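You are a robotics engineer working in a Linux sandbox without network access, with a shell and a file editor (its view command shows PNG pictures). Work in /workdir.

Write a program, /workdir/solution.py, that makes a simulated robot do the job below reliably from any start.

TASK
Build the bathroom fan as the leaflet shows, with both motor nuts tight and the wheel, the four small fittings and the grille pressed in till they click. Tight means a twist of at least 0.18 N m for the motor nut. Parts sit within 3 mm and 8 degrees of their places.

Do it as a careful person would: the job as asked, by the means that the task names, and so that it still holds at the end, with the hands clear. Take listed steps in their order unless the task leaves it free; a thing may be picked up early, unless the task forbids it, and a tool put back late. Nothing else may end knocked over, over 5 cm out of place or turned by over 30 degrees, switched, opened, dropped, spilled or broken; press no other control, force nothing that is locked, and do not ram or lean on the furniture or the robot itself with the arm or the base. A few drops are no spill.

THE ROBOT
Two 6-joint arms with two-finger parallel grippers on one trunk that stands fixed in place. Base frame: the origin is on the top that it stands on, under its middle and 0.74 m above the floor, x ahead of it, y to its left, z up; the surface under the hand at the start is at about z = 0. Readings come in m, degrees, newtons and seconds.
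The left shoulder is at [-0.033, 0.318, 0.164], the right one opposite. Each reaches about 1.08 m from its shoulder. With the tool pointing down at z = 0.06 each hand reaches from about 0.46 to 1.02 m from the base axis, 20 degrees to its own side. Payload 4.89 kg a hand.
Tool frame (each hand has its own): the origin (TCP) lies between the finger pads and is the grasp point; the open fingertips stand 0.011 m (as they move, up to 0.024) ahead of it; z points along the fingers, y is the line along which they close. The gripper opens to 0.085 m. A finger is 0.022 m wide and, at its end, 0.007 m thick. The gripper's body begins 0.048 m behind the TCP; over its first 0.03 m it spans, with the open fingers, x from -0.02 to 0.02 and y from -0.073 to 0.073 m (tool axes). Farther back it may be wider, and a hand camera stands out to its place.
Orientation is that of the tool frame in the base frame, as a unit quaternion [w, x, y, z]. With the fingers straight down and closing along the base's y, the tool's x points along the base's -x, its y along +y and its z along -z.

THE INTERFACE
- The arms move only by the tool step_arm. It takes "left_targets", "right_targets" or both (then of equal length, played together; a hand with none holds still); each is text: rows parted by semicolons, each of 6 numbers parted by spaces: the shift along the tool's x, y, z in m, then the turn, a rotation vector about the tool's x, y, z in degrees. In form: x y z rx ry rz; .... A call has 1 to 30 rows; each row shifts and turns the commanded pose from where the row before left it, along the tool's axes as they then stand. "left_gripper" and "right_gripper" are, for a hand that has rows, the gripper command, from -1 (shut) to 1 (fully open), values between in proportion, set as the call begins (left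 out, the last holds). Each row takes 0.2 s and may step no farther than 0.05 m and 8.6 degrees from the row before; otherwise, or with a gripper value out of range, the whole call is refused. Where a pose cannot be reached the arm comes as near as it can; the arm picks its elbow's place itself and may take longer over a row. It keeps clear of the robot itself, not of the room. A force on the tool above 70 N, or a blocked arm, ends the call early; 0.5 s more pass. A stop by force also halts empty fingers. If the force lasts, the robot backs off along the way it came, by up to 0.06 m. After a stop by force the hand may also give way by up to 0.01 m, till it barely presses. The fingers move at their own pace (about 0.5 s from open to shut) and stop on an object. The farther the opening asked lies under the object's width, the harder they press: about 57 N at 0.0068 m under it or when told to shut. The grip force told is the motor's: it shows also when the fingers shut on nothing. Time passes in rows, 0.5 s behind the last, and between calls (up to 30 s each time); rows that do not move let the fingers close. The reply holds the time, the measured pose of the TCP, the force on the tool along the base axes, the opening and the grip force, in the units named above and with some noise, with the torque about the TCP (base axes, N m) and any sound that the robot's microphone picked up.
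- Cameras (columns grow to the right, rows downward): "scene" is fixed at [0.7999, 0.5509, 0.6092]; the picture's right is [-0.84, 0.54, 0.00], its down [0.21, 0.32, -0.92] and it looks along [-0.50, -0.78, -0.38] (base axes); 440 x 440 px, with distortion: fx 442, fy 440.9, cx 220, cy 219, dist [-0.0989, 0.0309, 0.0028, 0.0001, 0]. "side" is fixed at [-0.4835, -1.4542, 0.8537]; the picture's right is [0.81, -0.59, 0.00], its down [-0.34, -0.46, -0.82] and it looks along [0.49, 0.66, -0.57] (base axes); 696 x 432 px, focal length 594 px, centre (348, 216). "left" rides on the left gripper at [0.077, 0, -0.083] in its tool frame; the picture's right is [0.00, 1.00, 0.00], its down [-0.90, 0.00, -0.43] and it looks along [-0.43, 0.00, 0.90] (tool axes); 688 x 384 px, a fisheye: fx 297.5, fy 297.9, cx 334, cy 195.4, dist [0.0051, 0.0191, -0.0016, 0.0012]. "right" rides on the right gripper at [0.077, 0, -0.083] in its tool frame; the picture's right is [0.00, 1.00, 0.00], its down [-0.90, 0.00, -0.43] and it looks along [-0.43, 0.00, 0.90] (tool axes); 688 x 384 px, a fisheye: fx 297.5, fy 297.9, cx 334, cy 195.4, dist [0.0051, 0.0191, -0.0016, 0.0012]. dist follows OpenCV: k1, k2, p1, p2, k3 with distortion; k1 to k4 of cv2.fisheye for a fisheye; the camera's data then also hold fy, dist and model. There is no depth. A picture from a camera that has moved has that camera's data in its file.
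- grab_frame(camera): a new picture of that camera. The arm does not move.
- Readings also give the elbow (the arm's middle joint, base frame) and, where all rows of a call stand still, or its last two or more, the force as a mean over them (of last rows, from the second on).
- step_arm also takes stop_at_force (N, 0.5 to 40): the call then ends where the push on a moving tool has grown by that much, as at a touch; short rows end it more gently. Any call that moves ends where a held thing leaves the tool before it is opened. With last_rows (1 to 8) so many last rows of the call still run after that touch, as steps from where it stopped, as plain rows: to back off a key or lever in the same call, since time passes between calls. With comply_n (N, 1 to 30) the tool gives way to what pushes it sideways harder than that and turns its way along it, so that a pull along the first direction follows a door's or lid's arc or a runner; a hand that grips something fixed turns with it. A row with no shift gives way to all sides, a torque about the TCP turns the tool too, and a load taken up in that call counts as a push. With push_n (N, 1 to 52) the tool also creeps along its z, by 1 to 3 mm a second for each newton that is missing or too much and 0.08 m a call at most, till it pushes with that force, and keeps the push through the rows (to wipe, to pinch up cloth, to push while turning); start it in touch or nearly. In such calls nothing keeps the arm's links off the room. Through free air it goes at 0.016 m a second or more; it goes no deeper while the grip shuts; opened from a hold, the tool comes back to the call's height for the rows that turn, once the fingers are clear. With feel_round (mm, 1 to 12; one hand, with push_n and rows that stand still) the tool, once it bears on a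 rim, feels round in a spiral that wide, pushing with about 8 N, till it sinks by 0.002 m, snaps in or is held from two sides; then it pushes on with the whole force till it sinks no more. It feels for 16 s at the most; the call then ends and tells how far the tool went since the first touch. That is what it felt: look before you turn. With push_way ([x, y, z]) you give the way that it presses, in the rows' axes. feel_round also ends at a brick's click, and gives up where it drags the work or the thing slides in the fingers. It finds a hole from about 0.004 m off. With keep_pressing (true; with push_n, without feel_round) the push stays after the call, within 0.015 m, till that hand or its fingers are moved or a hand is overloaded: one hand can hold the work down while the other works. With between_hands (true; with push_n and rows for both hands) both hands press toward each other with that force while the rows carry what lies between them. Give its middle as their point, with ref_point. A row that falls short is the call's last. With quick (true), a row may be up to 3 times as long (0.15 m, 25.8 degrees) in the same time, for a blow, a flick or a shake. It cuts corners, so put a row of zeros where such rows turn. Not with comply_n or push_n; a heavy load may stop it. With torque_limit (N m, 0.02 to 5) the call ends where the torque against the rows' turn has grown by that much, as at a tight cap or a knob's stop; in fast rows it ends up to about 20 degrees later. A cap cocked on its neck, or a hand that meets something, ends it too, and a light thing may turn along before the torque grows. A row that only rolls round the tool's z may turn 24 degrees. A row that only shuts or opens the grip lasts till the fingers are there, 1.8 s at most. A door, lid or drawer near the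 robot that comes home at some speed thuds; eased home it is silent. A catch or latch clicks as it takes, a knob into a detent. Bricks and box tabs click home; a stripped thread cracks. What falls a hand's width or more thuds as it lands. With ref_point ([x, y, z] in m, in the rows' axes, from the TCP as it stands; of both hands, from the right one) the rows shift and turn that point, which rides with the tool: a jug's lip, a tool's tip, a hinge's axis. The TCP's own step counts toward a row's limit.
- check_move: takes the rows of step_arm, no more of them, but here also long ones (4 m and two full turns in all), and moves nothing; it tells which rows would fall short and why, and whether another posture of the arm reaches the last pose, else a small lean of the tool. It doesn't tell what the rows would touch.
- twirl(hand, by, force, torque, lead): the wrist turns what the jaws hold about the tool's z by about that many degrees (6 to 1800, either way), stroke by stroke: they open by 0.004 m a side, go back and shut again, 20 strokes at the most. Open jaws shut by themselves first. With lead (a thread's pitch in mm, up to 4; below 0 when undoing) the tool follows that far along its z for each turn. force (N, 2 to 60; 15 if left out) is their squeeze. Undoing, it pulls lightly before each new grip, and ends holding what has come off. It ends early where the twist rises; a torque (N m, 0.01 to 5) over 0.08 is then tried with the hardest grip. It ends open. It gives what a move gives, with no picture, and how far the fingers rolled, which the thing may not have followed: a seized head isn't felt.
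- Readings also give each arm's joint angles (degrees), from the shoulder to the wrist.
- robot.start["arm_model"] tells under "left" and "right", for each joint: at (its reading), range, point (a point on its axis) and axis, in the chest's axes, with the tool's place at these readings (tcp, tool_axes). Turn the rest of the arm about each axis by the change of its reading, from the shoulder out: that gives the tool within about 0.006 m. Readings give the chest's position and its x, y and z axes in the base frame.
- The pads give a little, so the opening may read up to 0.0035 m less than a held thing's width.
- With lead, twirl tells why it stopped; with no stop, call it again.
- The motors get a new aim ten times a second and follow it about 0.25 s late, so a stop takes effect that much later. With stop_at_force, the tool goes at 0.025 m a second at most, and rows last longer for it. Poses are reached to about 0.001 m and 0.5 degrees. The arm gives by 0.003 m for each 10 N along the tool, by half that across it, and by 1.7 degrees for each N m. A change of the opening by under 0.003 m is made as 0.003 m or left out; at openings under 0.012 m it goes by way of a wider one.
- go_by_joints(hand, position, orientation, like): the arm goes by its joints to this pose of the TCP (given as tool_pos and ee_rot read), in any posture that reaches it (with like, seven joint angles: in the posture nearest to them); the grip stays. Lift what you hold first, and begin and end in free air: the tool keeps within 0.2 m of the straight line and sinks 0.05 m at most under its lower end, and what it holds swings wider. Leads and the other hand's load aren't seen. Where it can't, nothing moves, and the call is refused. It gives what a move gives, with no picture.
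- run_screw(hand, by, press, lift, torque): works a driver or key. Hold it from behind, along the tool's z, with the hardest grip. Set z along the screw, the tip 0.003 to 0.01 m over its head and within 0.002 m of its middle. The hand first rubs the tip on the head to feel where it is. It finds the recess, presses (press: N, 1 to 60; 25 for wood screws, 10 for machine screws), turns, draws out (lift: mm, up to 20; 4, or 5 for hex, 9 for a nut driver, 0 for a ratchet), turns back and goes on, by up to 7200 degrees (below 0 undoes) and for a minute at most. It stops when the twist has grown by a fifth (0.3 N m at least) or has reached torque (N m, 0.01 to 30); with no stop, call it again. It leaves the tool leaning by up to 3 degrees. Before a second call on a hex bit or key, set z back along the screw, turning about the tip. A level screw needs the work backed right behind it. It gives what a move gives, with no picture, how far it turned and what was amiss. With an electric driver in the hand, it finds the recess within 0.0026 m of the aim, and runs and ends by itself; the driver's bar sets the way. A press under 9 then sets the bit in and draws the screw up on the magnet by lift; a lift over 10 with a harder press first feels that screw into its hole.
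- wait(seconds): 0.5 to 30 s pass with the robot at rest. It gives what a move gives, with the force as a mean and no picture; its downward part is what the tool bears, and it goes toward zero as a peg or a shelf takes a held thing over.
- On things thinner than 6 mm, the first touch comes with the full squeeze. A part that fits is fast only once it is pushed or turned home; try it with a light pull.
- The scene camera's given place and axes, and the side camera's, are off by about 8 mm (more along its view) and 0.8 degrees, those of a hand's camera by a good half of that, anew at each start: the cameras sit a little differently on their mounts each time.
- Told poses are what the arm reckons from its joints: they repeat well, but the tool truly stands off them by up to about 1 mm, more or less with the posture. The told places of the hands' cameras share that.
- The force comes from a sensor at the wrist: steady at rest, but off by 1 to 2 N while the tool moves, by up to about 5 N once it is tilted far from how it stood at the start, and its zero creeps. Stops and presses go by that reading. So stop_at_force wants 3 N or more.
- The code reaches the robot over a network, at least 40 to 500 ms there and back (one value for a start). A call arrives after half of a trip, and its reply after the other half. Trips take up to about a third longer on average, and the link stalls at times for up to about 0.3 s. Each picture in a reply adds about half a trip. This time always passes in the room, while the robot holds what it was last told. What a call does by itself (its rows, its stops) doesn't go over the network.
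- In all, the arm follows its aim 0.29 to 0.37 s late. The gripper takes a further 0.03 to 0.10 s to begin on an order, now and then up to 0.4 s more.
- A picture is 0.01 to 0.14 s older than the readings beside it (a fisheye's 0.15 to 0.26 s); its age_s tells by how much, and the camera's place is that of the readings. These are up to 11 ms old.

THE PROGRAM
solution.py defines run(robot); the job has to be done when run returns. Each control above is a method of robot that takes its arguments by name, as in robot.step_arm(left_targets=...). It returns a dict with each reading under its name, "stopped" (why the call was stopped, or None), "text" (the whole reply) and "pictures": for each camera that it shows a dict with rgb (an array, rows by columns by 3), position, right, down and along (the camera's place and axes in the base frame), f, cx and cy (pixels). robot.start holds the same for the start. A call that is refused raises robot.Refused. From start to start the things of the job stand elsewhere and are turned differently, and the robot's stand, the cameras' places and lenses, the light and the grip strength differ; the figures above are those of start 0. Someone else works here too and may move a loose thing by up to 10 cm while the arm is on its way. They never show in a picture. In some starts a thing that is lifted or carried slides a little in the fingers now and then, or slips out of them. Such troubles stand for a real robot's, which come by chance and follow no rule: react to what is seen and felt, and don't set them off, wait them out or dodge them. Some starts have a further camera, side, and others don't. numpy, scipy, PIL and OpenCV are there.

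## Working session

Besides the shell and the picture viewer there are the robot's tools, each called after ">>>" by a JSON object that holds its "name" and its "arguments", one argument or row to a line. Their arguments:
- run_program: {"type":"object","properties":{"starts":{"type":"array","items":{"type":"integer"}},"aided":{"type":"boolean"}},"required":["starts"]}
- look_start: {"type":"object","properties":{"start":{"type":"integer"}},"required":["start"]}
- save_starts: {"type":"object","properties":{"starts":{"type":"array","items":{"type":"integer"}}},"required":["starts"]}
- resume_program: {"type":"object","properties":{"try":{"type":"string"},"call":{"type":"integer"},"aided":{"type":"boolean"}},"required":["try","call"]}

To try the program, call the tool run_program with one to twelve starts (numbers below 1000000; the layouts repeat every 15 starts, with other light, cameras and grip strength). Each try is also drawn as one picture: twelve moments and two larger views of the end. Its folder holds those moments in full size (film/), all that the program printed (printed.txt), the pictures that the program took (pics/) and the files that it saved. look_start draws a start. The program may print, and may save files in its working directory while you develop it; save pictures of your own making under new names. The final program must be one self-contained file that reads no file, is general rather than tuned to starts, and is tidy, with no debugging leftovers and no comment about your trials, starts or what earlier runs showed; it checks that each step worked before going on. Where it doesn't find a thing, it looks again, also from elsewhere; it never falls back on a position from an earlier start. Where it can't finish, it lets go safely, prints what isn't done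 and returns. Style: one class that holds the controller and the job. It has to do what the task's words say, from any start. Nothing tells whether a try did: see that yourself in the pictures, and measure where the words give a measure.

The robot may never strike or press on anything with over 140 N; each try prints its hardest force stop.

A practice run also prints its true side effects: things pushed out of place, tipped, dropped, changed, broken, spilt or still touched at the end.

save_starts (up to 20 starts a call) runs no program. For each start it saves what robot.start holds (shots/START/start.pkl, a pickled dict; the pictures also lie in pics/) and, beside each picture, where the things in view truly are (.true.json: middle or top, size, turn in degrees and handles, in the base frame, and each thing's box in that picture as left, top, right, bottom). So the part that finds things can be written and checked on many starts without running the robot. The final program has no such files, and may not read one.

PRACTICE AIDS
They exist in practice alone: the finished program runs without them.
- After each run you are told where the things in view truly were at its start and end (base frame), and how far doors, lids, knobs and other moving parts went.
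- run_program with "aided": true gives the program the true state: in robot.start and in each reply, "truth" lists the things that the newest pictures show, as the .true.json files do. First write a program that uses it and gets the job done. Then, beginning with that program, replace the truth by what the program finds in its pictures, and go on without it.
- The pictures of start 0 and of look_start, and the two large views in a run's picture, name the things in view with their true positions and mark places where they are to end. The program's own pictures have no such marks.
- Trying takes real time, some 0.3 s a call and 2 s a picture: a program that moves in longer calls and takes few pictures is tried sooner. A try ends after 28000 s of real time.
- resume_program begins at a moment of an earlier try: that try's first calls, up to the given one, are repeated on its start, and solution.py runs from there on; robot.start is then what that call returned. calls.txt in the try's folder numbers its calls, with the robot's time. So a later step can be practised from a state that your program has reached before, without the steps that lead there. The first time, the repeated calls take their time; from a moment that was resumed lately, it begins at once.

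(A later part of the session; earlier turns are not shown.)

```bash
cd /workdir && cat src/f_job.py
```

```text
    # ---- the job

    def approach(self, name):
        """Brings the open hand over a part, as seen afresh from there, and returns the hold to take."""
        views, hold = [], self.plan(name)
        for _ in range(5):
            self.travel(hold.hover, hold.way, opening=hold.opening)
            views.append(self.snapshot())
            place, expected = self.centre(name), self.where[name]
            merit = self.find(name, views, [place], least=0.5)
            self.trace(name, merit, self.where.get(name))
            tipped = max(expected, self.where.get(name, expected), key=tilt_of)
            if len(views) == 1 and (merit < 0.75 or tilt_of(tipped) > 20):
                yaw = bearing(tipped[:3, 2]) + 20 if 45 < tilt_of(tipped) < 135 else yaw_of(self.aim) + 70
                views.append(self.look_at(place, yaw, 0.2, past=self.scene(name)))
                merit = self.find(name, views, [place], least=0.5)
                self.trace(name, merit, self.where.get(name))
            if name not in self.where and self.find(name, views) <= 0.6:
                raise RuntimeError('it is no longer there')
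            hold = self.plan(name)
            distance, angle = apart(self.aim, hold.hover)
            if distance < 0.008 and angle < 12:
                return hold
        raise RuntimeError('it does not keep still')

    def come_down(self, hold):
        """Lowers the open fingers round a part. Where they touch something just short of it, it is held higher up."""
        self.move(hold.hover, opening=hold.opening)
        self.settle(hold.hover, 0.001)
        if self.go(hold.tool, stop_at_force=6) and apart(self.tool(), hold.tool)[0] > 0.002:
            short = apart(self.tool(), hold.tool)[0] + 0.0015
            if short > min(hold.spare, 0.0075):
                raise RuntimeError('the fingers met something on their way down')
            hold.tool = shift(*short * hold.way) @ hold.tool
            hold.grip = inv(hold.origin) @ hold.tool
            self.go(hold.tool)
        self.settle(hold.tool, 0.001)

    def take(self, name):
        """Grips a part and lifts it."""
        hold = self.approach(name)
        self.shunned.append(hold.tool)
        self.come_down(hold)
        self.go(opening=hold.width - (0.008 if hold.firm else 0.0037))
        view = self.snapshot()
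        del self.where[name]
        gripped = abs(self.gap() - hold.width) < 0.004 and self.reading['right_grasp_force'] > 3
        if gripped and not self.other_way_up(view, hold):
            self.held = hold
            self.check_load(view, (3, 0.5))
            if not self.go(shift(*0.008 * hold.way) @ self.aim, stop_at_force=12):
                self.shunned.pop()
                self.rise()
                return
        self.held = None
        self.go(opening=hold.opening)
        raise RuntimeError('it does not sit in the fingers as it should')

    def let_go(self):
        hold, self.held = self.held, None
        self.where[hold.name] = self.tool() @ inv(hold.grip)
        self.go(self.tool(), opening=hold.width + 0.008)

    def set_down(self):
        """Stands the held part on a bare patch."""
        hold = self.held
        pose = self.placing(hold, self.spare_poses(hold, self.spare_spots(hold.name, self.aim[:3, 3] * (1, 1, 0))))
        if pose is None:
            raise RuntimeError('there is no room to set it down')
        tool = pose @ hold.grip
        self.travel(raised(tool, 0.025))
        self.go(raised(tool, -0.006), stop_at_force=3.5)
        if self.aim[2, 3] > tool[2, 3] + 0.01:
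            self.shunned.append(tool)
            raise RuntimeError('something is in the way of setting it down')
        self.let_go()
        self.where[hold.name] = respun(self.models[hold.name], pose)
        self.rise()

    def insert(self, name):
        """Carries the held part to its seat, lowers it in and lets go. The collar is first set against the wall."""
        job, hold = STEPS[name], self.held
        pose = self.placing(hold, self.seat_poses(name))
        if pose is None:
            hold.direct = False
            raise RuntimeError('this grip does not suit its seat')
        seat = inv(self.where['housing']) @ pose

        def tool_at(height, outward=0.005 * (name == 'collar')):
            return self.where['housing'] @ shift(x=outward) @ raised(seat, height) @ hold.grip

        def left():
            return (self.tool() @ inv(hold.grip))[2, 3] - job.seat[2, 3]

        self.travel(self.way_up(tool_at(0)))
        for lower in (False, True):
            if lower and self.go(tool_at(job.travel + 0.007), stop_at_force=7):
                raise RuntimeError('it met something above its seat')
            view = self.snapshot()
            self.check_load(view, (0.8, 2.5))
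            if not hold.direct:
                raise RuntimeError('it sits askew in the fingers')
            if name != 'grille' and not self.follow_housing([view]):
                raise RuntimeError('the housing has moved')
        self.settle(tool_at(job.travel + 0.006))
        self.heard = ''
        goal = tool_at(-0.003)
        if name == 'collar':
            self.go(tool_at(job.travel + 0.006, -0.0025), stop_at_force=3)
            self.go(shift(*0.001 * self.where['housing'][:3, 0]) @ self.aim)
            goal = raised(self.aim, goal[2, 3] - self.aim[2, 3])
        self.go(goal, stop_at_force=5)
        if left() > 0.003:
            self.push(9)
        sank = left() < job.lodged or 'sank' in self.push(20 if hold.firm else 9, 3, feel_round=4)
        self.trace('left', left(), None)
        if left() > job.lodged + 0.002 * sank:
            raise RuntimeError('it does not find its way in')
        self.let_go()

    def twist_home(self):
        """Turns the gripped nut by small steps and tells whether the twist has risen to what is needed."""
        rest, twists = self.reading['right_ft_torque'][2], [0.0]
        self.go(opening=0)
        while len(twists) < 25 and self.wrist() < 165 and (len(twists) < 12 or twists[-1] > 0.08):
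            self.roll(3 if twists[-1] > 0.1 else 7)
            twists.append(self.reading['right_ft_torque'][2] - rest)
            if twists[-1] > TIGHT + 0.04 or min(twists[-3:]) > TIGHT:
                return True
        return False

    def tighten(self, name):
        """Runs a nut down its stud, stroke by stroke, till it is tight."""
        job, model, nut, stopped = STEPS[name], self.models[name], self.where[name], None
        width = job.widths[0]

        def round_nut(yaw):
            height = model.centre[2] + fingertip(width) + max(0, nut[2, 3] - job.seat[2, 3] - 0.0005)
            return hanging(self.seat(name)[:3, 3] + height * UP, yaw)

        tool = round_nut(yaw_of(self.aim))
        if apart(self.aim, tool)[0] > 0.01:
            tool = round_nut(self.polar(nut[:3, 3])[0])
            self.travel(raised(tool, 0.02), opening=width + 0.008)
        if self.go(tool, stop_at_force=6):
            raise RuntimeError('the fingers do not get round it')
        for _ in range(16):
            if not stopped or self.wrist() > 40:
                self.roll(-160 - self.wrist())
            self.settle(round_nut(yaw_of(self.aim)), 0.001)
            before = self.wrist()
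            tight = stopped and self.twist_home()
            if not tight:
                self.go(opening=width - 0.003)
                if self.reading['right_grasp_force'] < 3:
                    raise RuntimeError('it is not on its stud')
                stopped = self.roll(160 - self.wrist(), torque_limit=0.09)
            nut = raised(nut, (before - self.wrist()) / 360000)
            self.go(opening=width + 0.005)
            if tight:
                self.where[name] = self.seat(name)
                return
        raise RuntimeError('it does not come tight')

    def press(self, name):
        """Sets the fingertips on a part and presses it home."""
        job, tool = STEPS[name], self.pressing(name)
        above = raised(tool, max(0, self.where[name][2, 3] - job.seat[2, 3]) + 0.008)
        if apart(self.aim, above)[1] < 25 and apart(self.aim, above)[0] < 0.05:
            self.move(raised(self.aim, above[2, 3] - self.aim[2, 3] + 0.003), above)
            self.go(opening=job.spread)
        else:
            self.travel(above, opening=job.spread)
        self.settle(above, 0.001)
        if not self.go(raised(tool, -0.005), stop_at_force=5):
            raise RuntimeError('it is not on its seat')
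        self.trace('touch', self.tool()[2, 3] - tool[2, 3], None)
        if self.tool()[2, 3] - tool[2, 3] > job.lodged + 0.001:
            raise RuntimeError('it stands on the rim of its seat')
        for force in (20, 30, 38, 45, 52) if job.clicks else (15,):
            if force < 30 or 'snap' not in self.heard:
                self.push(force, 5)
        height = self.tool()[2, 3] - tool[2, 3]
        self.trace('pressed', height, None)
        self.rise()
        if abs(height) > 0.0025 or (job.clicks and 'snap' not in self.heard):
            raise RuntimeError('it has not gone home')

    def join(self, name):
        """From now on the part belongs to the housing's model."""
        housing = self.models['housing']
        parts = [moved(part, STEPS[name].seat[:3, 3]) for part in self.models[name].parts]
        self.models['housing'] = solid(housing.parts + parts, housing.colour, housing.period)
        del self.where[name]
        self.fitted.append(name)

    def put_in(self, name):
        """Carries a step through from wherever it stands. A part that lies badly is first set down anew."""
        for _ in range(5):
            if not self.held and not self.entered(name):
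                if name == 'grille':
                    self.find_housing()
                self.take(name)
            if not self.held or self.held.direct:
                break
            self.set_down()
        else:
            raise RuntimeError('no grip on it suits its seat')
        if self.held:
            self.insert(name)
        if kind_of(name) == 'nut':
            self.tighten(name)
        self.press(name)
        self.join(name)

    def back_off(self):
        """Rises from the work, leaving behind what will not come along."""
        if self.go(self.way_up(self.aim, self.way), stop_at_force=15) and self.held:
            self.let_go()
        self.rise()

    def recover(self, name, mishaps):
        """Backs off after a mishap and looks how things stand. One grip gets two goes at the seat."""
        last = self.centre(name) if name in self.where else self.tool()[:3, 3]
        self.shunned.append(self.aim.copy())
        self.back_off()
        if self.held and (self.held.tried or not self.held.direct or name == 'grille'):
            self.set_down()
        elif self.held:
            self.held.tried = True
            self.find_housing()
        elif mishaps % 3:
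            self.look_for(name, last)
        else:
            self.where.pop(name, None)
            self.survey()
            self.look_for(name, self.centre(name) if name in self.where else last)

    def install(self, name):
        """Does one step of the leaflet, trying again after a mishap, and tells whether it is done."""
        self.shunned, self.heard = [], ''
        for mishaps in range(10):
            try:
                if mishaps or name not in self.where:
                    self.recover(name, mishaps)
                self.put_in(name)
                return True
            except (RuntimeError, ValueError, self.robot.Refused) as trouble:
                print(f'{name}: {trouble}')
                self.trace(name + ' TROUBLE ' + str(trouble), 0, None)
        return False

    def clear_hand(self):
        """Puts down whatever is still held and lifts the open hand well off the work."""
        with contextlib.suppress(RuntimeError, self.robot.Refused):
            self.back_off()
            if self.held:
                self.set_down()
        with contextlib.suppress(RuntimeError, self.robot.Refused):
            if self.held:
                self.go(raised(self.aim, -self.aim[2, 3]), stop_at_force=4)
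                self.let_go()
        self.go(raised(self.way_up(self.aim, self.way), 0.06))
        self.go(opening=WIDEST)

    def build(self):
        """Does the steps in order, as far as they go, and says how it ended."""
        try:
            self.park_left_hand()
            self.survey()
            for name in STEPS:
                if not self.install(name):
                    break
        except Exception as trouble:
            print(f'Giving up: {trouble}')
        self.clear_hand()
        undone = [name for name in STEPS if name not in self.fitted]
        print('Not done: ' + ', '.join(undone) if undone else 'The fan is built.')
```

```bash
cd /workdir && python3 build.py && md5sum solution.py runs/032_start91/solution.py && cat src/a_head.py src/c_motion.py
```

```text
096fc4f1367186fc23ba7a31f184a39c  solution.py
096fc4f1367186fc23ba7a31f184a39c  runs/032_start91/solution.py
"""Builds the bathroom fan in the leaflet's order.

Every thing is a small solid model that is fitted to the edges in the hand cameras' pictures.
The right hand does the work; the left one is parked out of its way.
Poses are 4 x 4 matrices in metres and angles are degrees; the models are written in millimetres.
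"""
import contextlib
import functools
import heapq
import itertools
import time
from operator import attrgetter
from types import SimpleNamespace as Record

import cv2
import numpy as np
from numpy.linalg import inv, norm
from scipy.spatial.transform import Rotation


def shift(x=0.0, y=0.0, z=0.0):
    pose = np.eye(4)
    pose[:3, 3] = x, y, z
    return pose


def turn(x=0.0, y=0.0, z=0.0):
    pose = np.eye(4)
    pose[:3, :3] = cv2.Rodrigues(np.radians([x, y, z], dtype=float))[0]
    return pose


def turn_of(pose):
    return Rotation.from_matrix(pose[:3, :3]).as_rotvec(degrees=True)


def carry(pose, points):
    return np.asarray(points) @ pose[:3, :3].T + pose[:3, 3]


def wrap(angle, period=360):
    return (angle + period / 2) % period - period / 2


def bearing(vector):
    return np.degrees(np.arctan2(vector[1], vector[0]))


def heading_to(angle):
    return np.array([np.cos(np.radians(angle)), np.sin(np.radians(angle)), 0.0])


def hanging(point, yaw, lean=0.0):
    """A tool pose with the fingers down. The camera looks toward yaw; a positive lean lifts it."""
    return shift(*point) @ turn(z=yaw) @ turn(y=180 + lean)


def yaw_of(pose):
    return bearing(pose[:3, 1]) - 90


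def raised(pose, height):
    return shift(z=height) @ pose


def apart(first, second):
    """The distance and the angle between two poses."""
    return norm(first[:3, 3] - second[:3, 3]), norm(turn_of(inv(first) @ second))


def cheapest_first(options, surcharge):
    """Yields the items of (cost, item) pairs by their full cost, working out a surcharge only once it matters."""
    queue = sorted((cost, number, False) for number, (cost, _) in enumerate(options))
    while queue:
        cost, number, complete = heapq.heappop(queue)
        if complete and cost < np.inf:
            yield options[number][1]
        elif not complete:
            heapq.heappush(queue, (cost + surcharge(options[number][1]), number, True))


def rows(start, poses):
    steps = [inv(a) @ b for a, b in zip([start] + poses, poses)]
    return '; '.join(' '.join(f'{value:.6f}' for value in [*step[:3, 3], *turn_of(step)]) for step in steps)


class FanBuilder:
    """The controller of the arm, the vision and the job."""

    def __init__(self, robot):
        self.robot = robot
        self.reading = dict(robot.start)
        self.arm = self.read_arm()
        self.aim = self.tool()
        self.way = UP
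        self.eye = inv(self.aim) @ camera_pose(robot.start['pictures']['right'])
        self.mounting = np.eye(4)
        self.tint = None
        self.models = {name: MODELS[kind_of(name)] for name in ('foot', 'housing', *BOARDS, *STEPS)}
        self.where = {'foot': shift(*self.arm.foot)}
        self.homes = {}
        self.fitted = []
        self.held = None
        self.shunned = []
        self.heard = ''

    # ---- the arm

    def tool(self, hand='right'):
        w, x, y, z = self.reading[hand + '_ee_rot']
        pose = shift(*self.reading[hand + '_tool_pos'])
        pose[:3, :3] = Rotation.from_quat([x, y, z, w]).as_matrix()
        return pose

    def gap(self):
        return self.reading['right_finger_gap']

    def wrist(self):
        return self.reading['right_joint angles'][-1]

    def read_arm(self):
        model = self.reading['arm_model']['right']
        joints = [i for i, axis in enumerate(model['axis']) if norm(axis) > 0.5]
        chest = np.array(self.reading['chest position'])
        home = shift(*(chest + model['tcp']))
        home[:3, :3] = np.transpose(model['tool_axes'])
        arm = Record(joints=joints, home=home, **{key: np.array(model[key], float)[joints]
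                                                  for key in ('at', 'range', 'point', 'axis')})
        arm.point += chest
        arm.foot = arm.point[0, :2]
        return arm

    def polar(self, point):
        """Bearing and distance of a point from the arm's foot."""
        offset = np.asarray(point)[:2] - self.arm.foot
        return bearing(offset), norm(offset)

    def forward(self, angles):
        """The tool's pose, and each joint's point and axis, at these joint angles."""
        pose, points, axes = np.eye(4), [], []
        for point, axis, change in zip(self.arm.point, self.arm.axis, angles - self.arm.at):
            points.append(carry(pose, point))
            axes.append(pose[:3, :3] @ axis)
            link = turn(*(axis * change))
            link[:3, 3] = point - link[:3, :3] @ point
            pose = pose @ link
        return pose @ self.arm.home, np.array(points), np.array(axes)

    def posture(self, goal):
        """Joint angles for a tool pose with the elbow up, or None where it is out of the joints' reach."""
        heading, distance = self.polar(carry(goal, [0, 0, -WRIST_LENGTH]))
        heading -= np.degrees(np.arcsin(min(1, WRIST_OFFSET / distance)))
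        angles = np.array([heading, 0, 110, 110, 90, wrap(heading - yaw_of(goal))])
        for _ in range(25):
            pose, points, axes = self.forward(angles)
            miss = np.r_[goal[:3, 3] - pose[:3, 3], np.radians(turn_of(goal @ inv(pose)))]
            if norm(miss) < 1e-3:
                angles[5] = wrap(angles[5])
                inside = (angles > self.arm.range[:, 0] + 2) & (angles < self.arm.range[:, 1] - 2)
                return angles if inside.all() and 12 < angles[4] < 168 else None
            rates = np.vstack([np.cross(axes, pose[:3, 3] - points).T, axes.T])
            step = np.degrees(np.linalg.solve(rates.T @ rates + 1e-5 * np.eye(6), rates.T @ miss))
            angles = angles + step * min(1, 25 / np.abs(step).max())
        return None

    def path(self, start, goals, stride=1):
        """Poses through the goals, a row apart. Long legs bend round the arm's foot, and the wrist
        turns the way that its range allows."""
        angles, poses = np.array(self.reading['right_joint angles'])[self.arm.joints], []
        for goal in goals:
            yaw, swing = yaw_of(start), wrap(yaw_of(goal) - yaw_of(start))
            ahead = self.posture(goal)
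            if ahead is not None:
                rough = ahead[0] - angles[0] - ahead[5] + angles[5]
                swing, angles = rough + wrap(swing - rough), ahead
            lean = turn(z=-yaw) @ shift(*-start[:3, 3]) @ start
            bend = turn_of(inv(lean) @ turn(z=-yaw_of(goal)) @ goal)
            (first, near), (last, far) = self.polar(start[:3, 3]), self.polar(goal[:3, 3])
            arc = np.radians(abs(last - first)) * max(near, far)
            length = norm([arc, far - near, goal[2, 3] - start[2, 3]])
            count = int(max(length / 0.048, norm([swing, norm(bend)]) / 8.2) / stride) + 1
            for s in np.arange(1, count + 1) / count:
                point = (1 - s) * start[:3, 3] + s * goal[:3, 3]
                if arc > 0.1:
                    point[:2] = self.arm.foot + (near + s * (far - near)) * heading_to(first + s * (last - first))[:2]
                poses.append(shift(*point) @ turn(z=yaw + s * swing) @ lean @ turn(*(s * bend)))
            start = goal
        return poses

    def call(self, control, **arguments):
        reply = getattr(self.robot, control)(**arguments)
        self.reading.update(reply)
        self.heard += reply.get('heard') or ''
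        return reply

    def go(self, *goals, opening=None, **options):
        """Moves the right hand through the goals and returns why it stopped early, or None."""
        if opening is not None:
            options['right_gripper'] = float(np.clip(2 * opening / WIDEST - 1, -1, 1))
        poses = self.path(self.aim, goals or [self.aim])
        for first in range(0, len(poses), 30):
            batch = poses[first:first + 30]
            reply = self.call('step_arm', right_targets=rows(self.aim, batch), **options)
            self.aim, reached = batch[-1].copy(), self.tool()
            miss = inv(self.aim) @ reached
            if 'now the measured one' in reply['text'] or norm(turn_of(miss)) > 1.5:
                self.aim = reached
            elif reply['stopped'] or norm(miss[:3, 3]) > 0.002:
                self.aim[:3, 3] = reached[:3, 3]
            if self.held and (self.reading['right_grasp_force'] < 2 or 'left the tool' in (reply['stopped'] or '')):
                self.held = None
                raise RuntimeError('it has left the fingers')
            if reply['stopped']:
                return reply['stopped']
        return None

    def move(self, *goals, **options):
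        """A move through free air. The little by which a long way may miss its goal is made up."""
        stopped = self.go(*goals, **options)
        if not stopped and 0.006 < apart(self.tool(), goals[-1])[0] < 0.025:
            self.aim = self.tool()
            stopped = self.go(goals[-1])
        if stopped or apart(self.tool(), goals[-1])[0] > 0.008:
            self.shunned.append(goals[-1])
            raise RuntimeError(f'the hand did not get through: {stopped or "it fell short"}')

    def push(self, force, rows_long=4, **options):
        """Presses straight down from where the hand is and returns what that tells."""
        told = self.go(*[self.aim] * rows_long, push_n=force, push_way=(-self.aim[2, :3]).round(4).tolist(), **options)
        self.aim[:3, 3] = self.tool()[:3, 3] - (0, 0, GIVE * self.reading['right_ft_force'][2])
        return told or ''

    def roll(self, angle, **options):
        """Rolls the hand about its own axis and returns why it stopped early, or None."""
        count = int(abs(angle) / 23.5) + 1
        reply = self.call('step_arm', right_targets='; '.join([f'0 0 0 0 0 {angle / count:.3f}'] * count), **options)
        self.aim = self.tool() if reply['stopped'] else self.aim @ turn(z=angle)
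        return reply['stopped']

    def settle(self, goal, within=0.0007):
        """Goes to a goal close by and takes out what is left between it and the measured pose."""
        for _ in range(3):
            miss, lag = inv(goal) @ self.tool(), inv(self.aim) @ self.tool()
            if norm(miss[:2, 3]) < within and abs(miss[2, 3]) < within + 0.0005 and norm(turn_of(miss)) < 0.6:
                return
            gain = 0.5 if norm(lag[:3, 3]) < 0.0015 else 0.8
            self.aim = self.aim @ shift(*(gain * lag[:3, 3])) @ turn(*(0.6 * turn_of(lag)))
            self.go(goal)

    def bulk(self, tool, load=None):
        """Points on the hand and on its load."""
        points, load = hand_points(0.03)[::5], load or self.held
        if load:
            points = np.vstack([points, carry(inv(load.grip), self.models[load.name].corners)])
        return carry(tool, points)

    def way_up(self, tool, way=UP, load=None):
        """The pose, along this way from the tool's, from which the hand passes over everything on the bench."""
        lack = SAFE_HEIGHT - self.bulk(tool, load)[:, 2].min()
        return shift(*way * max(0, lack) / way[2]) @ tool

    def drawn_in(self, tool, load):
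        """The pose moved back till the hand passes in front of the leaflet."""
        return shift(x=min(0, off_leaflet(self.bulk(tool, load))[0].min() - 0.055)) @ tool

    def swung_out(self, tool):
        """The pose moved away from the arm's foot till the hand can turn freely."""
        heading, distance = self.polar(tool[:3, 3])
        wrist = distance - WRIST_LENGTH * tool[:3, 2] @ heading_to(heading)
        return shift(*heading_to(heading) * max(0, 0.22 - distance, 0.28 - wrist)) @ tool

    def route(self, goal, way=UP, load=None):
        """Poses that lead up, across the bench and down along the way to the goal."""
        first, last, poses = self.way_up(self.aim, self.way), self.way_up(goal, way, load), [self.aim]
        across = [self.drawn_in(self.way_up(self.swung_out(pose), load=load), load)
                  for pose in [first, *self.path(first, [last], 2.9)]]
        for pose in [first, *across, last]:
            if not np.allclose(pose, poses[-1], atol=0.002) and not np.allclose(pose, goal, atol=0.002):
                poses.append(pose)
        return poses[1:] + [goal]

    def in_reach(self, goal, way=UP, load=None):
        """Whether the arm can travel to the goal without meeting the robot itself."""
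        goals = self.route(goal, way, load)[:29] + [shift(*way * 0.015) @ self.way_up(goal, way, load)]
        return 'fall short' not in self.robot.check_move(right_targets=rows(self.aim, goals))['text']

    def rise(self):
        """Lifts the hand to the travelling height, the way it came down or else straight up."""
        for way in (self.way, UP):
            above = self.way_up(self.aim, way)
            if apart(self.aim, above)[0] > 0.003:
                self.go(above)
        self.way = UP
        if apart(self.aim, self.way_up(self.aim))[0] > 0.015:
            raise RuntimeError('the hand does not come up')

    def travel(self, goal, way=UP, **options):
        """Goes straight to a goal right above or below, and to any other by way of the travelling height."""
        distance, angle = apart(shift(z=goal[2, 3] - self.aim[2, 3]) @ self.aim, goal)
        if distance < 0.008 and angle < 12:
            self.move(goal, **options)
        else:
            self.rise()
            self.move(*self.route(goal, way), **options)
        self.way = way

    def park_left_hand(self):
        start = self.tool('left')
        corners = [start[:3, 3], [PARKING[0], start[1, 3], PARKING[2]], PARKING]
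        poses = [shift(*(point - start[:3, 3])) @ start for a, b in zip(corners, corners[1:])
                 for point in np.linspace(a, b, int(norm(np.subtract(a, b)) / 0.045) + 2)[1:]]
        self.call('step_arm', left_targets=rows(start, poses))
```

```bash
cd /workdir && cat src/d_vision.py
```

```text
    # ---- seeing

    def snapshot(self):
        """A picture from the right hand, with the colour cast taken out and the fingers and their load marked."""
        time.sleep(0.3)
        picture = self.call('grab_frame', camera='right')['pictures']['right']
        told = camera_pose(picture)
        view = Record(image=picture['rgb'].astype(np.float32), told=told, tool=told @ inv(self.eye), gap=self.gap(),
                      centre=np.array([picture['cx'], picture['cy']]), focal=np.array([picture['f'], picture['fy']]),
                      lens=np.r_[picture['dist'][::-1], 1], load=None)
        if self.held:
            view.load = carry(inv(self.held.grip), outline_of(self.models[self.held.name], 0.003))
        self.mount_camera(view)
        if self.tint is None:
            pixels = project(view, bench_grid(0.004, 0))
            table = sample(view.image, pixels)[sample(view.clear, pixels) > 0.99]
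            table = table[(table[:, 0] > 1.3 * table[:, 2]) & (table[:, 1] > 10)]
            self.tint = np.float32(WOOD / np.median(table / table[:, 1:2], axis=0) / np.median(table[:, 1]))
        view.image *= self.tint
        view.shades = shade(cv2.GaussianBlur(view.image, (0, 0), 0.7))
        return view

    def mount_camera(self, view):
        view.pose = view.told @ self.mounting
        lit = cv2.blur(view.image.max(axis=2), (5, 5)) > 6
        labels = cv2.connectedComponents(1 - lit.astype(np.uint8))[1]
        corners = labels[[0, 0, -1, -1], [0, -1, 0, -1]]
        clear = np.uint8(~np.isin(labels, corners[corners > 0]))
        clear = cv2.erode(clear, np.ones((13, 13)), borderValue=0)
        for piece in hand_pieces(round(view.gap, 3))[:11] + [view.load] * (view.load is not None):
            hull = cv2.convexHull(project(view, carry(view.tool, piece)).round().astype(np.int32))
            cv2.fillConvexPoly(clear, hull, 0)
            cv2.polylines(clear, [hull], True, 0, 7)
        view.clear = clear.astype(np.float32)

    def remount(self, mounting, views):
        self.mounting = mounting
        for view in views:
            self.mount_camera(view)

    def scene(self, *without):
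        return [(self.models[name], pose) for name, pose in self.where.items() if name not in without]

    def fit(self, name, pose, views, slack, spans=(6, 4, 2.5, 2), axes=np.eye(3), calibrate=False):
        """Moves a model onto the edges in the views. Slack holds how far it is likely to be off: shifts
        along the axes in mm and turns about them in degrees. Returns the pose, the count of the model's
        edge points in view, the share of them that the pictures bear out and how many have no edge near them."""
        model, others = self.models[name], self.scene(name)
        units = np.tile(np.repeat([0.001, np.pi / 180], 3), 2)
        scale, total = units * np.r_[slack, CAMERA_SLACK if calibrate else np.zeros(6)], np.zeros(12)
        for span in spans:
            middle, terms = carry(pose, model.centre), []
            for view in views:
                edges = expected_edges(view, model, pose, others)
                if len(edges.points) < 8:
                    continue
                nudged = project(view, edges.points + 1e-5 * np.eye(3)[:, None])
                pull = ((nudged - edges.pixels) * edges.normals).sum(axis=2).T / 1e-5
                camera = view.pose[:3, :3]
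                rates = np.hstack([pull @ axes, np.cross(edges.points - middle, pull) @ axes, -pull @ camera,
                                   -np.cross(edges.points - view.pose[:3, 3], pull) @ camera]) * scale
                terms.append((rates, *match_edges(view, edges, span), edges.leeway))
            if not terms:
                return Record(pose=pose, count=0, share=0.0, absent=0)
            (rates, offsets, weights, leeway), step = map(np.concatenate, zip(*terms)), np.zeros(12)
            for _ in range(8):
                trust = rates.T * weights / (1 + ((offsets - rates @ step) / (0.25 * span)) ** 2)
                step = np.linalg.solve(trust @ rates + 4 * np.eye(12), trust @ offsets - 4 * total)
            total += step
            share = np.mean((abs(offsets - rates @ step) < leeway) * np.minimum(3 * weights, 1))
            step *= scale
            pose = shift(*(middle + axes @ step[:3])) @ turn(*np.degrees(axes @ step[3:6])) @ shift(*-middle) @ pose
            if calibrate:
                self.remount(self.mounting @ shift(*step[6:9]) @ turn(*np.degrees(step[9:])), views)
        return Record(pose=pose, count=len(offsets), share=share, absent=np.sum(weights == 0))

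    def centre(self, name):
        return carry(self.where[name], self.models[name].centre)

    def floor_under(self, name, point):
        """The height of what a thing at this point rests on."""
        if kind_of(name) in ('housing', 'board'):
            return 0.0
        below = render(self.scene(name), np.add(point, (0, 0, 0.004)), np.array([[0, 0, -1.0]]))
        return max(0.0, point[2] + 0.004 - below.depth[0])

    def open_table(self, points):
        """Whether the table under these points is free of the leaflet, the arm's foot and the trunk."""
        off_robot = np.minimum(norm(points[..., :2] - self.arm.foot, axis=-1), norm(points[..., :2], axis=-1))
        return (off_robot > 0.085) & (np.maximum(*off_leaflet(points * (1, 1, 0))) > 0)

    def views_of(self, name, point, views):
        """The few views that show most of a thing at this point, the best first."""
        model, scene = self.models[name], self.scene(name) if name in STEPS else []
        points = point + np.vstack([model.corners - model.centre, (model.corners - model.centre) / 2])

        def worth(view):
            shown = sample(view.clear, project(view, points)[None]).mean()
            shown *= 0.15 + in_sight(scene, view.pose[:3, 3], points[points[:, 2] > point[2]]).mean()
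            return shown ** 2 / norm(point - view.pose[:3, 3]) ** 2
        ranked = sorted(views, key=worth, reverse=True)
        return [view for view in ranked[:3] if worth(view) >= 0.25 * worth(ranked[0])]

    def seeds(self, name, views, area=BENCH):
        """Places where the views show the thing's colour and nothing known accounts for it, best first."""
        model, scene = self.models[name], self.scene(name)
        grid = bench_grid(np.sqrt(model.size[0] * model.size[1]) / 9, model.centre[2], area)
        origins = np.array([view.pose[:3, 3] for view in views])
        rays = unit(grid - origins[:, None, None])
        pixels = [project(view, grid) for view in views]
        worth = np.array([sample(view.clear, seen) > 0.99 for view, seen in zip(views, pixels)]) * (-rays[..., 2] - 0.5)
        steep, gains = (worth > 0) & (worth >= np.sort(worth, axis=0)[-2:].min(axis=0)), np.zeros(worth.shape)
        for number, view in enumerate(views):
            shades = sample(view.shades, pixels[number])
            like = likeness(shades, shade(np.multiply(model.colour, 0.85)))
            some = steep[number] & (like > 0.15)
            known = render(scene, origins[number], rays[number][some])
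            explained = likeness(shades[some], shade(known.colour * known.light[:, None])) * (known.owner >= 0)
            gains[number][some] = like[some] * (1 - explained)
        best, gain = (worth + gains).argmax(axis=0), gains.sum(axis=0) / np.maximum(steep.sum(axis=0), 1)
        strength = cv2.GaussianBlur(gain, (0, 0), 2.8) - 0.8 * cv2.GaussianBlur(gain, (0, 0), 7)
        peaks = (strength == cv2.dilate(strength, np.ones((7, 7)))) & (strength > 0.04) & self.open_table(grid)
        points = []
        for peak in sorted(map(tuple, np.argwhere(peaks[1:-1, 1:-1]) + 1), key=lambda peak: -strength[peak]):
            origin, ray = origins[best[peak]], rays[best[peak]][peak]
            floor = max(0, origin[2] + ray[2] * render(scene, origin, ray[None]).depth[0]) if model.radius < 0.03 else 0
            points.append(origin + ray * (floor + model.centre[2] - origin[2]) / ray[2])
        return points

    def sweep(self, name, point, views):
        """Tries the model at rest round a point, every way up and every way round. Returns the poses
        whose edges suit the views best, with at least one for each way up."""
        model, tried = self.models[name], []
        step, floor = 0.001 + model.radius / 28, self.floor_under(name, point)
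        moves = np.array(list(itertools.product(np.arange(-8, 9) * step, np.arange(-8, 9) * step, [0])))
        flows = [grain(view.image, max(1, 0.5 * step * view.focal[0] / norm(point - view.pose[:3, 3])))
                 for view in views]
        for number, rest in enumerate(model.rests):
            period = max(model.period, 1) if abs(rest[2, 2]) > 0.9 else 360
            for yaw in range(0, period, 15 if model.radius < 0.07 else 6):
                pose = at_rest(model, shift(*point) @ turn(z=yaw) @ rest @ shift(*-model.centre), floor)
                merit, count = np.zeros(len(moves)), 20
                for view, flow in zip(views, flows):
                    edges = expected_edges(view, model, pose, [])
                    if len(edges.points):
                        every = len(edges.points) // 150 + 1
                        across, down = edges.normals[::every].T
                        seen = sample(flow, project(view, edges.points[::every] + moves[:, None]))
                        merit += every * (seen[..., 0] @ (across ** 2 - down ** 2) + seen[..., 1] @ (2 * across * down))
                        count += len(edges.points)
                tried.append((merit.max() / count, number, shift(*moves[merit.argmax()]) @ pose))
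        chosen, rests = [], set()
        for _, number, pose in sorted(tried, key=lambda item: -item[0]):
            if number not in rests or len(chosen) < 5 and all(apart(pose, other)[1] > 35 for other in chosen):
                chosen.append(pose)
                rests.add(number)
        return chosen

    def colour_match(self, name, pose, views):
        """How well the views have the model's colours where it would show, and in how many spots its
        broad markings show in their own colour rather than in its main one."""
        model, matches, markings = self.models[name], [[0]], 0.0
        for view in views:
            outline = project(view, carry(pose, model.corners))
            pixels = np.dstack(np.meshgrid(*np.linspace(outline.min(axis=0), outline.max(axis=0), 36).T))
            seen = render([(model, pose)] + self.scene(name), view.pose[:3, 3], sight(view, pixels).reshape(-1, 3))
            shown = (seen.owner == 0) & (sample(view.clear, pixels).ravel() > 0.99)
            marked = np.uint8(shown & (seen.colour != model.colour).any(axis=1)).reshape(36, 36)
            shades = sample(view.shades, pixels).reshape(-1, 3)
            own, main = (np.maximum(likeness(shades, shade(lit)), likeness(shades, shade(lit * SHADOW)))
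                         for lit in (seen.colour * seen.light[:, None], np.outer(seen.light, model.colour)))
            matches.append(own[shown])
            markings += (own - main) @ cv2.erode(marked, np.ones((3, 3))).ravel()
        return np.hstack(matches).mean(), markings

    def rate(self, name, found, views):
        """Adds to a fit its merit, for its edges and colours, and the weight of the evidence behind that."""
        colours, markings = (0.65, 0) if name in BOARDS else self.colour_match(name, found.pose, views)
        found.merit = found.share * min(1, colours / 0.45) + 0.2 * (colours - 0.65) - max(0, 70 - found.count) / 300
        found.weight = found.count * (found.merit - 0.5) - found.absent - 12 * (tilt_of(found.pose) > 160)
        found.weight += markings * (name in STEPS and name not in BIG_PARTS)
        return found

    def fit_leaning(self, name, pose, views):
        """Fits a thing at any tilt, and tells by how many surfaces it would then be borne."""
        model, outline = self.models[name], outline_of(self.models[name])
        for slack, spans in (((5, 5, 5, 25, 25, 25), (6, 5, 4, 3, 2.5)), ((3, 3, 0.5, 8, 8, 8), (4, 3, 2.5, 2))):
            settled = raised(pose, -self.gaps(carry(pose, outline), 0.02, name).min())
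            found = self.fit(name, settled, views, slack, spans)
            pose = found.pose
        found.pose, found.share = respun(model, found.pose), found.share - 0.08
        return found, (self.gaps(carry(found.pose, outline), 0.02, name) < 0.004).sum()

    def appraise(self, name, pose, views):
        """Fits a thing that lies loose: flat if that suits the views, and else leaning on something."""
        model = self.models[name]
        spans = (8, 6, 4, 2.5, 2) if model.radius > 0.05 else (5, 3.5, 2.5, 2)
        flat = at_rest(model, pose, self.floor_under(name, carry(pose, model.centre)))
        found = self.fit(name, flat, views, (5, 5, 0, 0, 0, 8), spans)
        if 0.3 * (apart(flat, pose)[1] < 7) < found.share < 0.8 and len(views) > 1 and name in STEPS:
            leaning, supports = self.fit_leaning(name, pose, views)
            distance, angle = apart(at_rest(model, leaning.pose, bottom(model, flat)), leaning.pose)
            if leaning.share > found.share and supports > 1 and (angle > 7 or distance > 0.004):
                found = leaning
        middle = carry(found.pose, model.centre)
        found.share *= self.open_table(middle)
        for other, place in self.where.items():
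            rival = other != name and (name in BOARDS) == (other in BOARDS)
            if rival and distances(self.models[other], carry(inv(place), [middle])).min() < 0.3 * min(model.size):
                found.share = 0.0
        for twin in self.fitted:
            if self.models[twin] is model and norm(self.seat(twin)[:2, 3] - middle[:2]) < 0.012:
                found.share = 0.0
        return self.rate(name, found, views)

    def best_fit(self, name, point, views, tilted=False):
        """The best fit of a loose thing round a point. If asked, the likeliest poses are also tried at a tilt."""
        model, near = self.models[name], self.views_of(name, point, views)
        guesses = self.sweep(name, point, near[:2])
        if tilted and len(near) > 1 and name in STEPS:
            guesses += [shift(*point) @ turn(*35 * heading_to(way)) @ shift(*-point) @ guess
                        for way in range(0, 360, 60) for guess in guesses[:2 if name in BIG_PARTS else None]]
        fits = [self.appraise(name, guess, near) for guess in guesses]
        if len(model.rests) > 2:
            fits.append(self.appraise(name, turned_over(model, weightiest(fits).pose), near))
        return weightiest(fits)

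    def find(self, name, views, points=None, least=0.6):
        """Looks for a thing in the views, at the given points or wherever its colour shows. Returns the merit
        of the best fit, and notes its place if that is above the least."""
        self.where.pop(name, None)
        best, merit = Record(merit=0.0), attrgetter('merit')
        for point in (self.seeds(name, views) if points is None else points)[:6]:
            if best.merit < 0.75:
                best = max(best, self.best_fit(name, point, views), key=merit)
        if 0.35 < best.merit < (0.75 if name in STEPS else 1):
            middle = carry(best.pose, self.models[name].centre)
            best = max(best, self.best_fit(name, middle, views, tilted=True), key=merit)
        if best.merit > least:
            self.where[name] = best.pose
        return best.merit

    def viewpoint(self, point, yaw, lean, distance):
        """A tool pose, high enough to travel, from which the camera looks at a point."""
        tool = hanging(point, yaw, lean) @ shift(0.34 * distance - 0.077, 0, 0.083 - 0.94 * distance)
        return self.way_up(tool)

    def look_at(self, point, yaw, distance, leans=SLANTING, past=()):
        """Takes a picture of a point, as nearly toward yaw and at the first of the leans as the arm allows,
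        and as the things allow that it has to look past."""
        options = [(abs(aside) + 40 * rank, self.viewpoint(point, yaw + aside, lean, distance))
                   for aside in range(-180, 180, 30) for rank, lean in enumerate(leans)]
        patch = point + 0.01 * np.array([heading_to(angle) + UP for angle in range(0, 360, 45)])

        def surcharge(tool):
            hidden = 1 - in_sight(past, (tool @ self.eye)[:3, 3], patch).mean()
            return self.strain(tool, WIDEST) + 100 * self.failures(tool) + 300 * hidden
        for tool in cheapest_first(options, surcharge):
            if self.in_reach(tool):
                self.travel(tool, opening=None if self.held else WIDEST)
                return self.snapshot()
        raise RuntimeError('no view of that place is within reach')

    def look_round(self, aside=0):
        return [self.look_at((x, y, 0), yaw + aside, 0.31, (15, 35, 50)) for x, y, yaw in SURVEY]

    def look_closer(self, point):
        return [self.look_at(point * (1, 1, 0), self.polar(point)[0] + aside, 0.24, past=self.scene())
                for aside in (30, -50)]

    def follow_up(self, name, points):
        """Takes a closer look at each of these places till a thing is found at one, and tells whether it was."""
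        for point in points:
            with contextlib.suppress(RuntimeError):
                views = self.look_closer(point)
                near = [seed for seed in self.seeds(name, views, TABLE) if norm(seed - point) < 0.06]
                if self.find(name, views, near[:2] + [point]) > 0.6:
                    return True
        return False

    def look_into_housing(self):
        middle = self.centre('housing')
        return [self.look_at(middle, self.polar(middle)[0] + aside, distance, (lean, 35, 50))
                for aside, distance, lean in ((70, 0.21, 15), (-20, 0.25, 0), (-100, 0.2, 20), (-170, 0.22, 5))]

    def fit_with_camera(self, guesses, views, spans):
        """Fits the housing and the camera's mounting from each guess, keeps the best and tells if it will do."""
        before, fits = self.mounting, []
        for guess in guesses:
            self.remount(before, views)
            fits.append(self.fit('housing', guess, views, (10, 10, 0, 0, 0, 5), spans, calibrate=True))
            fits[-1].mounting = self.mounting
        best = max(fits, key=attrgetter('share'))
        self.trace('housing', best.share, best.pose)
        self.trace('second', sorted(f.share for f in fits)[-2], None)
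        self.where['housing'] = best.pose
        self.remount(best.mounting, views)
        return best.share > 0.55

    def calibrate(self, views):
        """Finds the housing and, with it, how the camera truly sits on the hand. Returns the close views taken."""
        for point in self.seeds('housing', views)[:3]:
            near = self.views_of('housing', point, views)
            if self.fit_with_camera(self.sweep('housing', point, near[:2]), near[:1], (10, 7, 4, 3, 2)):
                close, pose = self.look_into_housing(), self.where['housing']
                if self.fit_with_camera([pose, pose @ turn(z=180)], views + close, (14, 10, 7, 5, 4, 3, 2, 2)):
                    return close
            del self.where['housing']
            self.remount(np.eye(4), views)
        return []

    def take_stock(self, views):
        """Finds the boards, by what lies on them, and then the parts that are still loose, the larger first."""
        loose = {*BOARDS, *STEPS} - set(self.fitted)
        for name in sorted(loose, key=lambda name: (-self.models[name].radius, name)):
            known = self.where.get(name)
            points = [] if known is None else [self.centre(name)]
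            if name in BOARDS:
                points += self.seeds('grille', views)[:3]
            points += self.seeds('motor' if name in BOARDS else name, views)
            if self.find(name, views, points) <= 0.6 and known is not None:
                self.where[name] = known
        for name in STEPS:
            if name in loose and name not in self.where:
                self.follow_up(name, self.seeds(name, views)[:2])

    def survey(self):
        """Finds all things, looking again from other sides while any is missing."""
        for aside in (0, 50, -50):
            views = self.look_round(aside)
            views += self.find_housing() if 'housing' in self.where else self.calibrate(views)
            if 'housing' in self.where:
                self.take_stock(views)
            if all(name in self.where or name in self.fitted for name in self.models):
                return
        if 'housing' not in self.where:
            raise RuntimeError('the housing is not to be seen')

    def follow_housing(self, views):
        """Fits the housing where it was, and tells whether it still is there or close by."""
        for slack, spans in ((3, (6, 4, 2.5, 2)), (10, (24, 16, 10, 6, 4, 2.5, 2))):
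            found = self.fit('housing', self.where['housing'], views, (slack, slack, 0, 0, 0, slack), spans)
            self.trace('housing', found.share, found.pose)
            if found.share > 0.5:
                self.where['housing'] = found.pose
                return True
        return False

    def find_housing(self):
        """Looks for the housing afresh, and returns the views taken of it."""
        views, old = self.look_into_housing(), self.where['housing']
        if self.follow_housing(views) or 'grille' in self.where and self.centre('grille')[2] > 0.07:
            return views
        if self.find('housing', views + self.look_round()) < 0.6:
            self.where['housing'] = old
        views = self.look_into_housing()
        self.follow_housing(views)
        return views

    def check_load(self, view, slack):
        """Measures how the held thing sits in the fingers. Slack is how far it may have slid along the pads,
        level and downward, in mm."""
        name, view = self.held.name, Record(**{**vars(view), 'load': None})
        self.mount_camera(view)
        pose, axes = view.tool @ inv(self.held.grip), turn(z=yaw_of(view.tool))[:3, :3]
        found = self.fit(name, pose, [view], (slack[0], 0.6, slack[1], 0.5, 0.5, 0.5), (12, 8, 5, 3, 2), axes)
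        self.trace('load', found.share, found.pose)
        if found.share < 0.7:
            turned = self.fit(name, pose, [view], (4, 0.7, 4, 0.5, 15, 0.5), (16, 12, 8, 5, 3, 2), axes)
            self.trace('load', turned.share, turned.pose)
            if turned.share > found.share + 0.15:
                found = turned
        if found.share < 0.35:
            self.held.direct = False
        else:
            self.held.grip = inv(found.pose) @ view.tool

    def other_way_up(self, view, hold):
        """Whether a thing in the fingers that is bound for its seat shows more as it would if it were turned over."""
        model, pose, axes = self.models[hold.name], view.tool @ inv(hold.grip), turn(z=yaw_of(view.tool))[:3, :3]
        if len(model.rests) < 3 or pose[2, 2] < 0.9 or not hold.direct:
            return False
        fits = (self.fit(hold.name, guess, [view], (3, 0.6, 0.5, 0.5, 0.5, 0.5), (12, 8, 5, 3, 2), axes)
                for guess in (pose, at_rest(model, turned_over(model, pose), bottom(model, pose))))
        kept, flipped = (self.rate(hold.name, found, [view]) for found in fits)
        return flipped.share > 0.6 and flipped.weight > kept.weight + 5

    def seat(self, name):
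        return self.where['housing'] @ STEPS[name].seat

    def entered(self, name):
        """Whether a part, where it was last seen, has gone in at its seat."""
        offset = inv(self.seat(name)) @ self.where[name]
        return norm(offset[:2, 3]) < 0.004 and offset[2, 3] < STEPS[name].lodged and tilt_of(offset) < 20

    def look_for(self, name, last):
        """Searches for a part that is not where it was: round its last place, in the housing, then everywhere."""
        views = []
        self.where.pop(name, None)
        for look in (lambda: self.look_closer(last), self.find_housing, self.look_round):
            views += look()
            points = self.seeds(name, views, TABLE)
            merit = self.find(name, views, points, least=0.7)
            seat = raised(self.seat(name), STEPS[name].lodged / 3)
            near = self.views_of(name, carry(seat, self.models[name].centre), views)
            seated = self.rate(name, self.fit(name, seat, near, (1.5, 1.5, 4, 0, 0, 2), (8, 6, 4, 3, 2)), near)
            self.trace(name + ' sought', merit, self.where.get(name))
            self.trace(name + ' seated', seated.merit, seated.pose)
            if seated.merit > max(merit, 0.65):
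                self.where[name] = seated.pose
            if name in self.where:
                return
        if not self.follow_up(name, points[:4]) and self.find(name, views, points) <= 0.6:
            raise RuntimeError('it is not to be seen')
```

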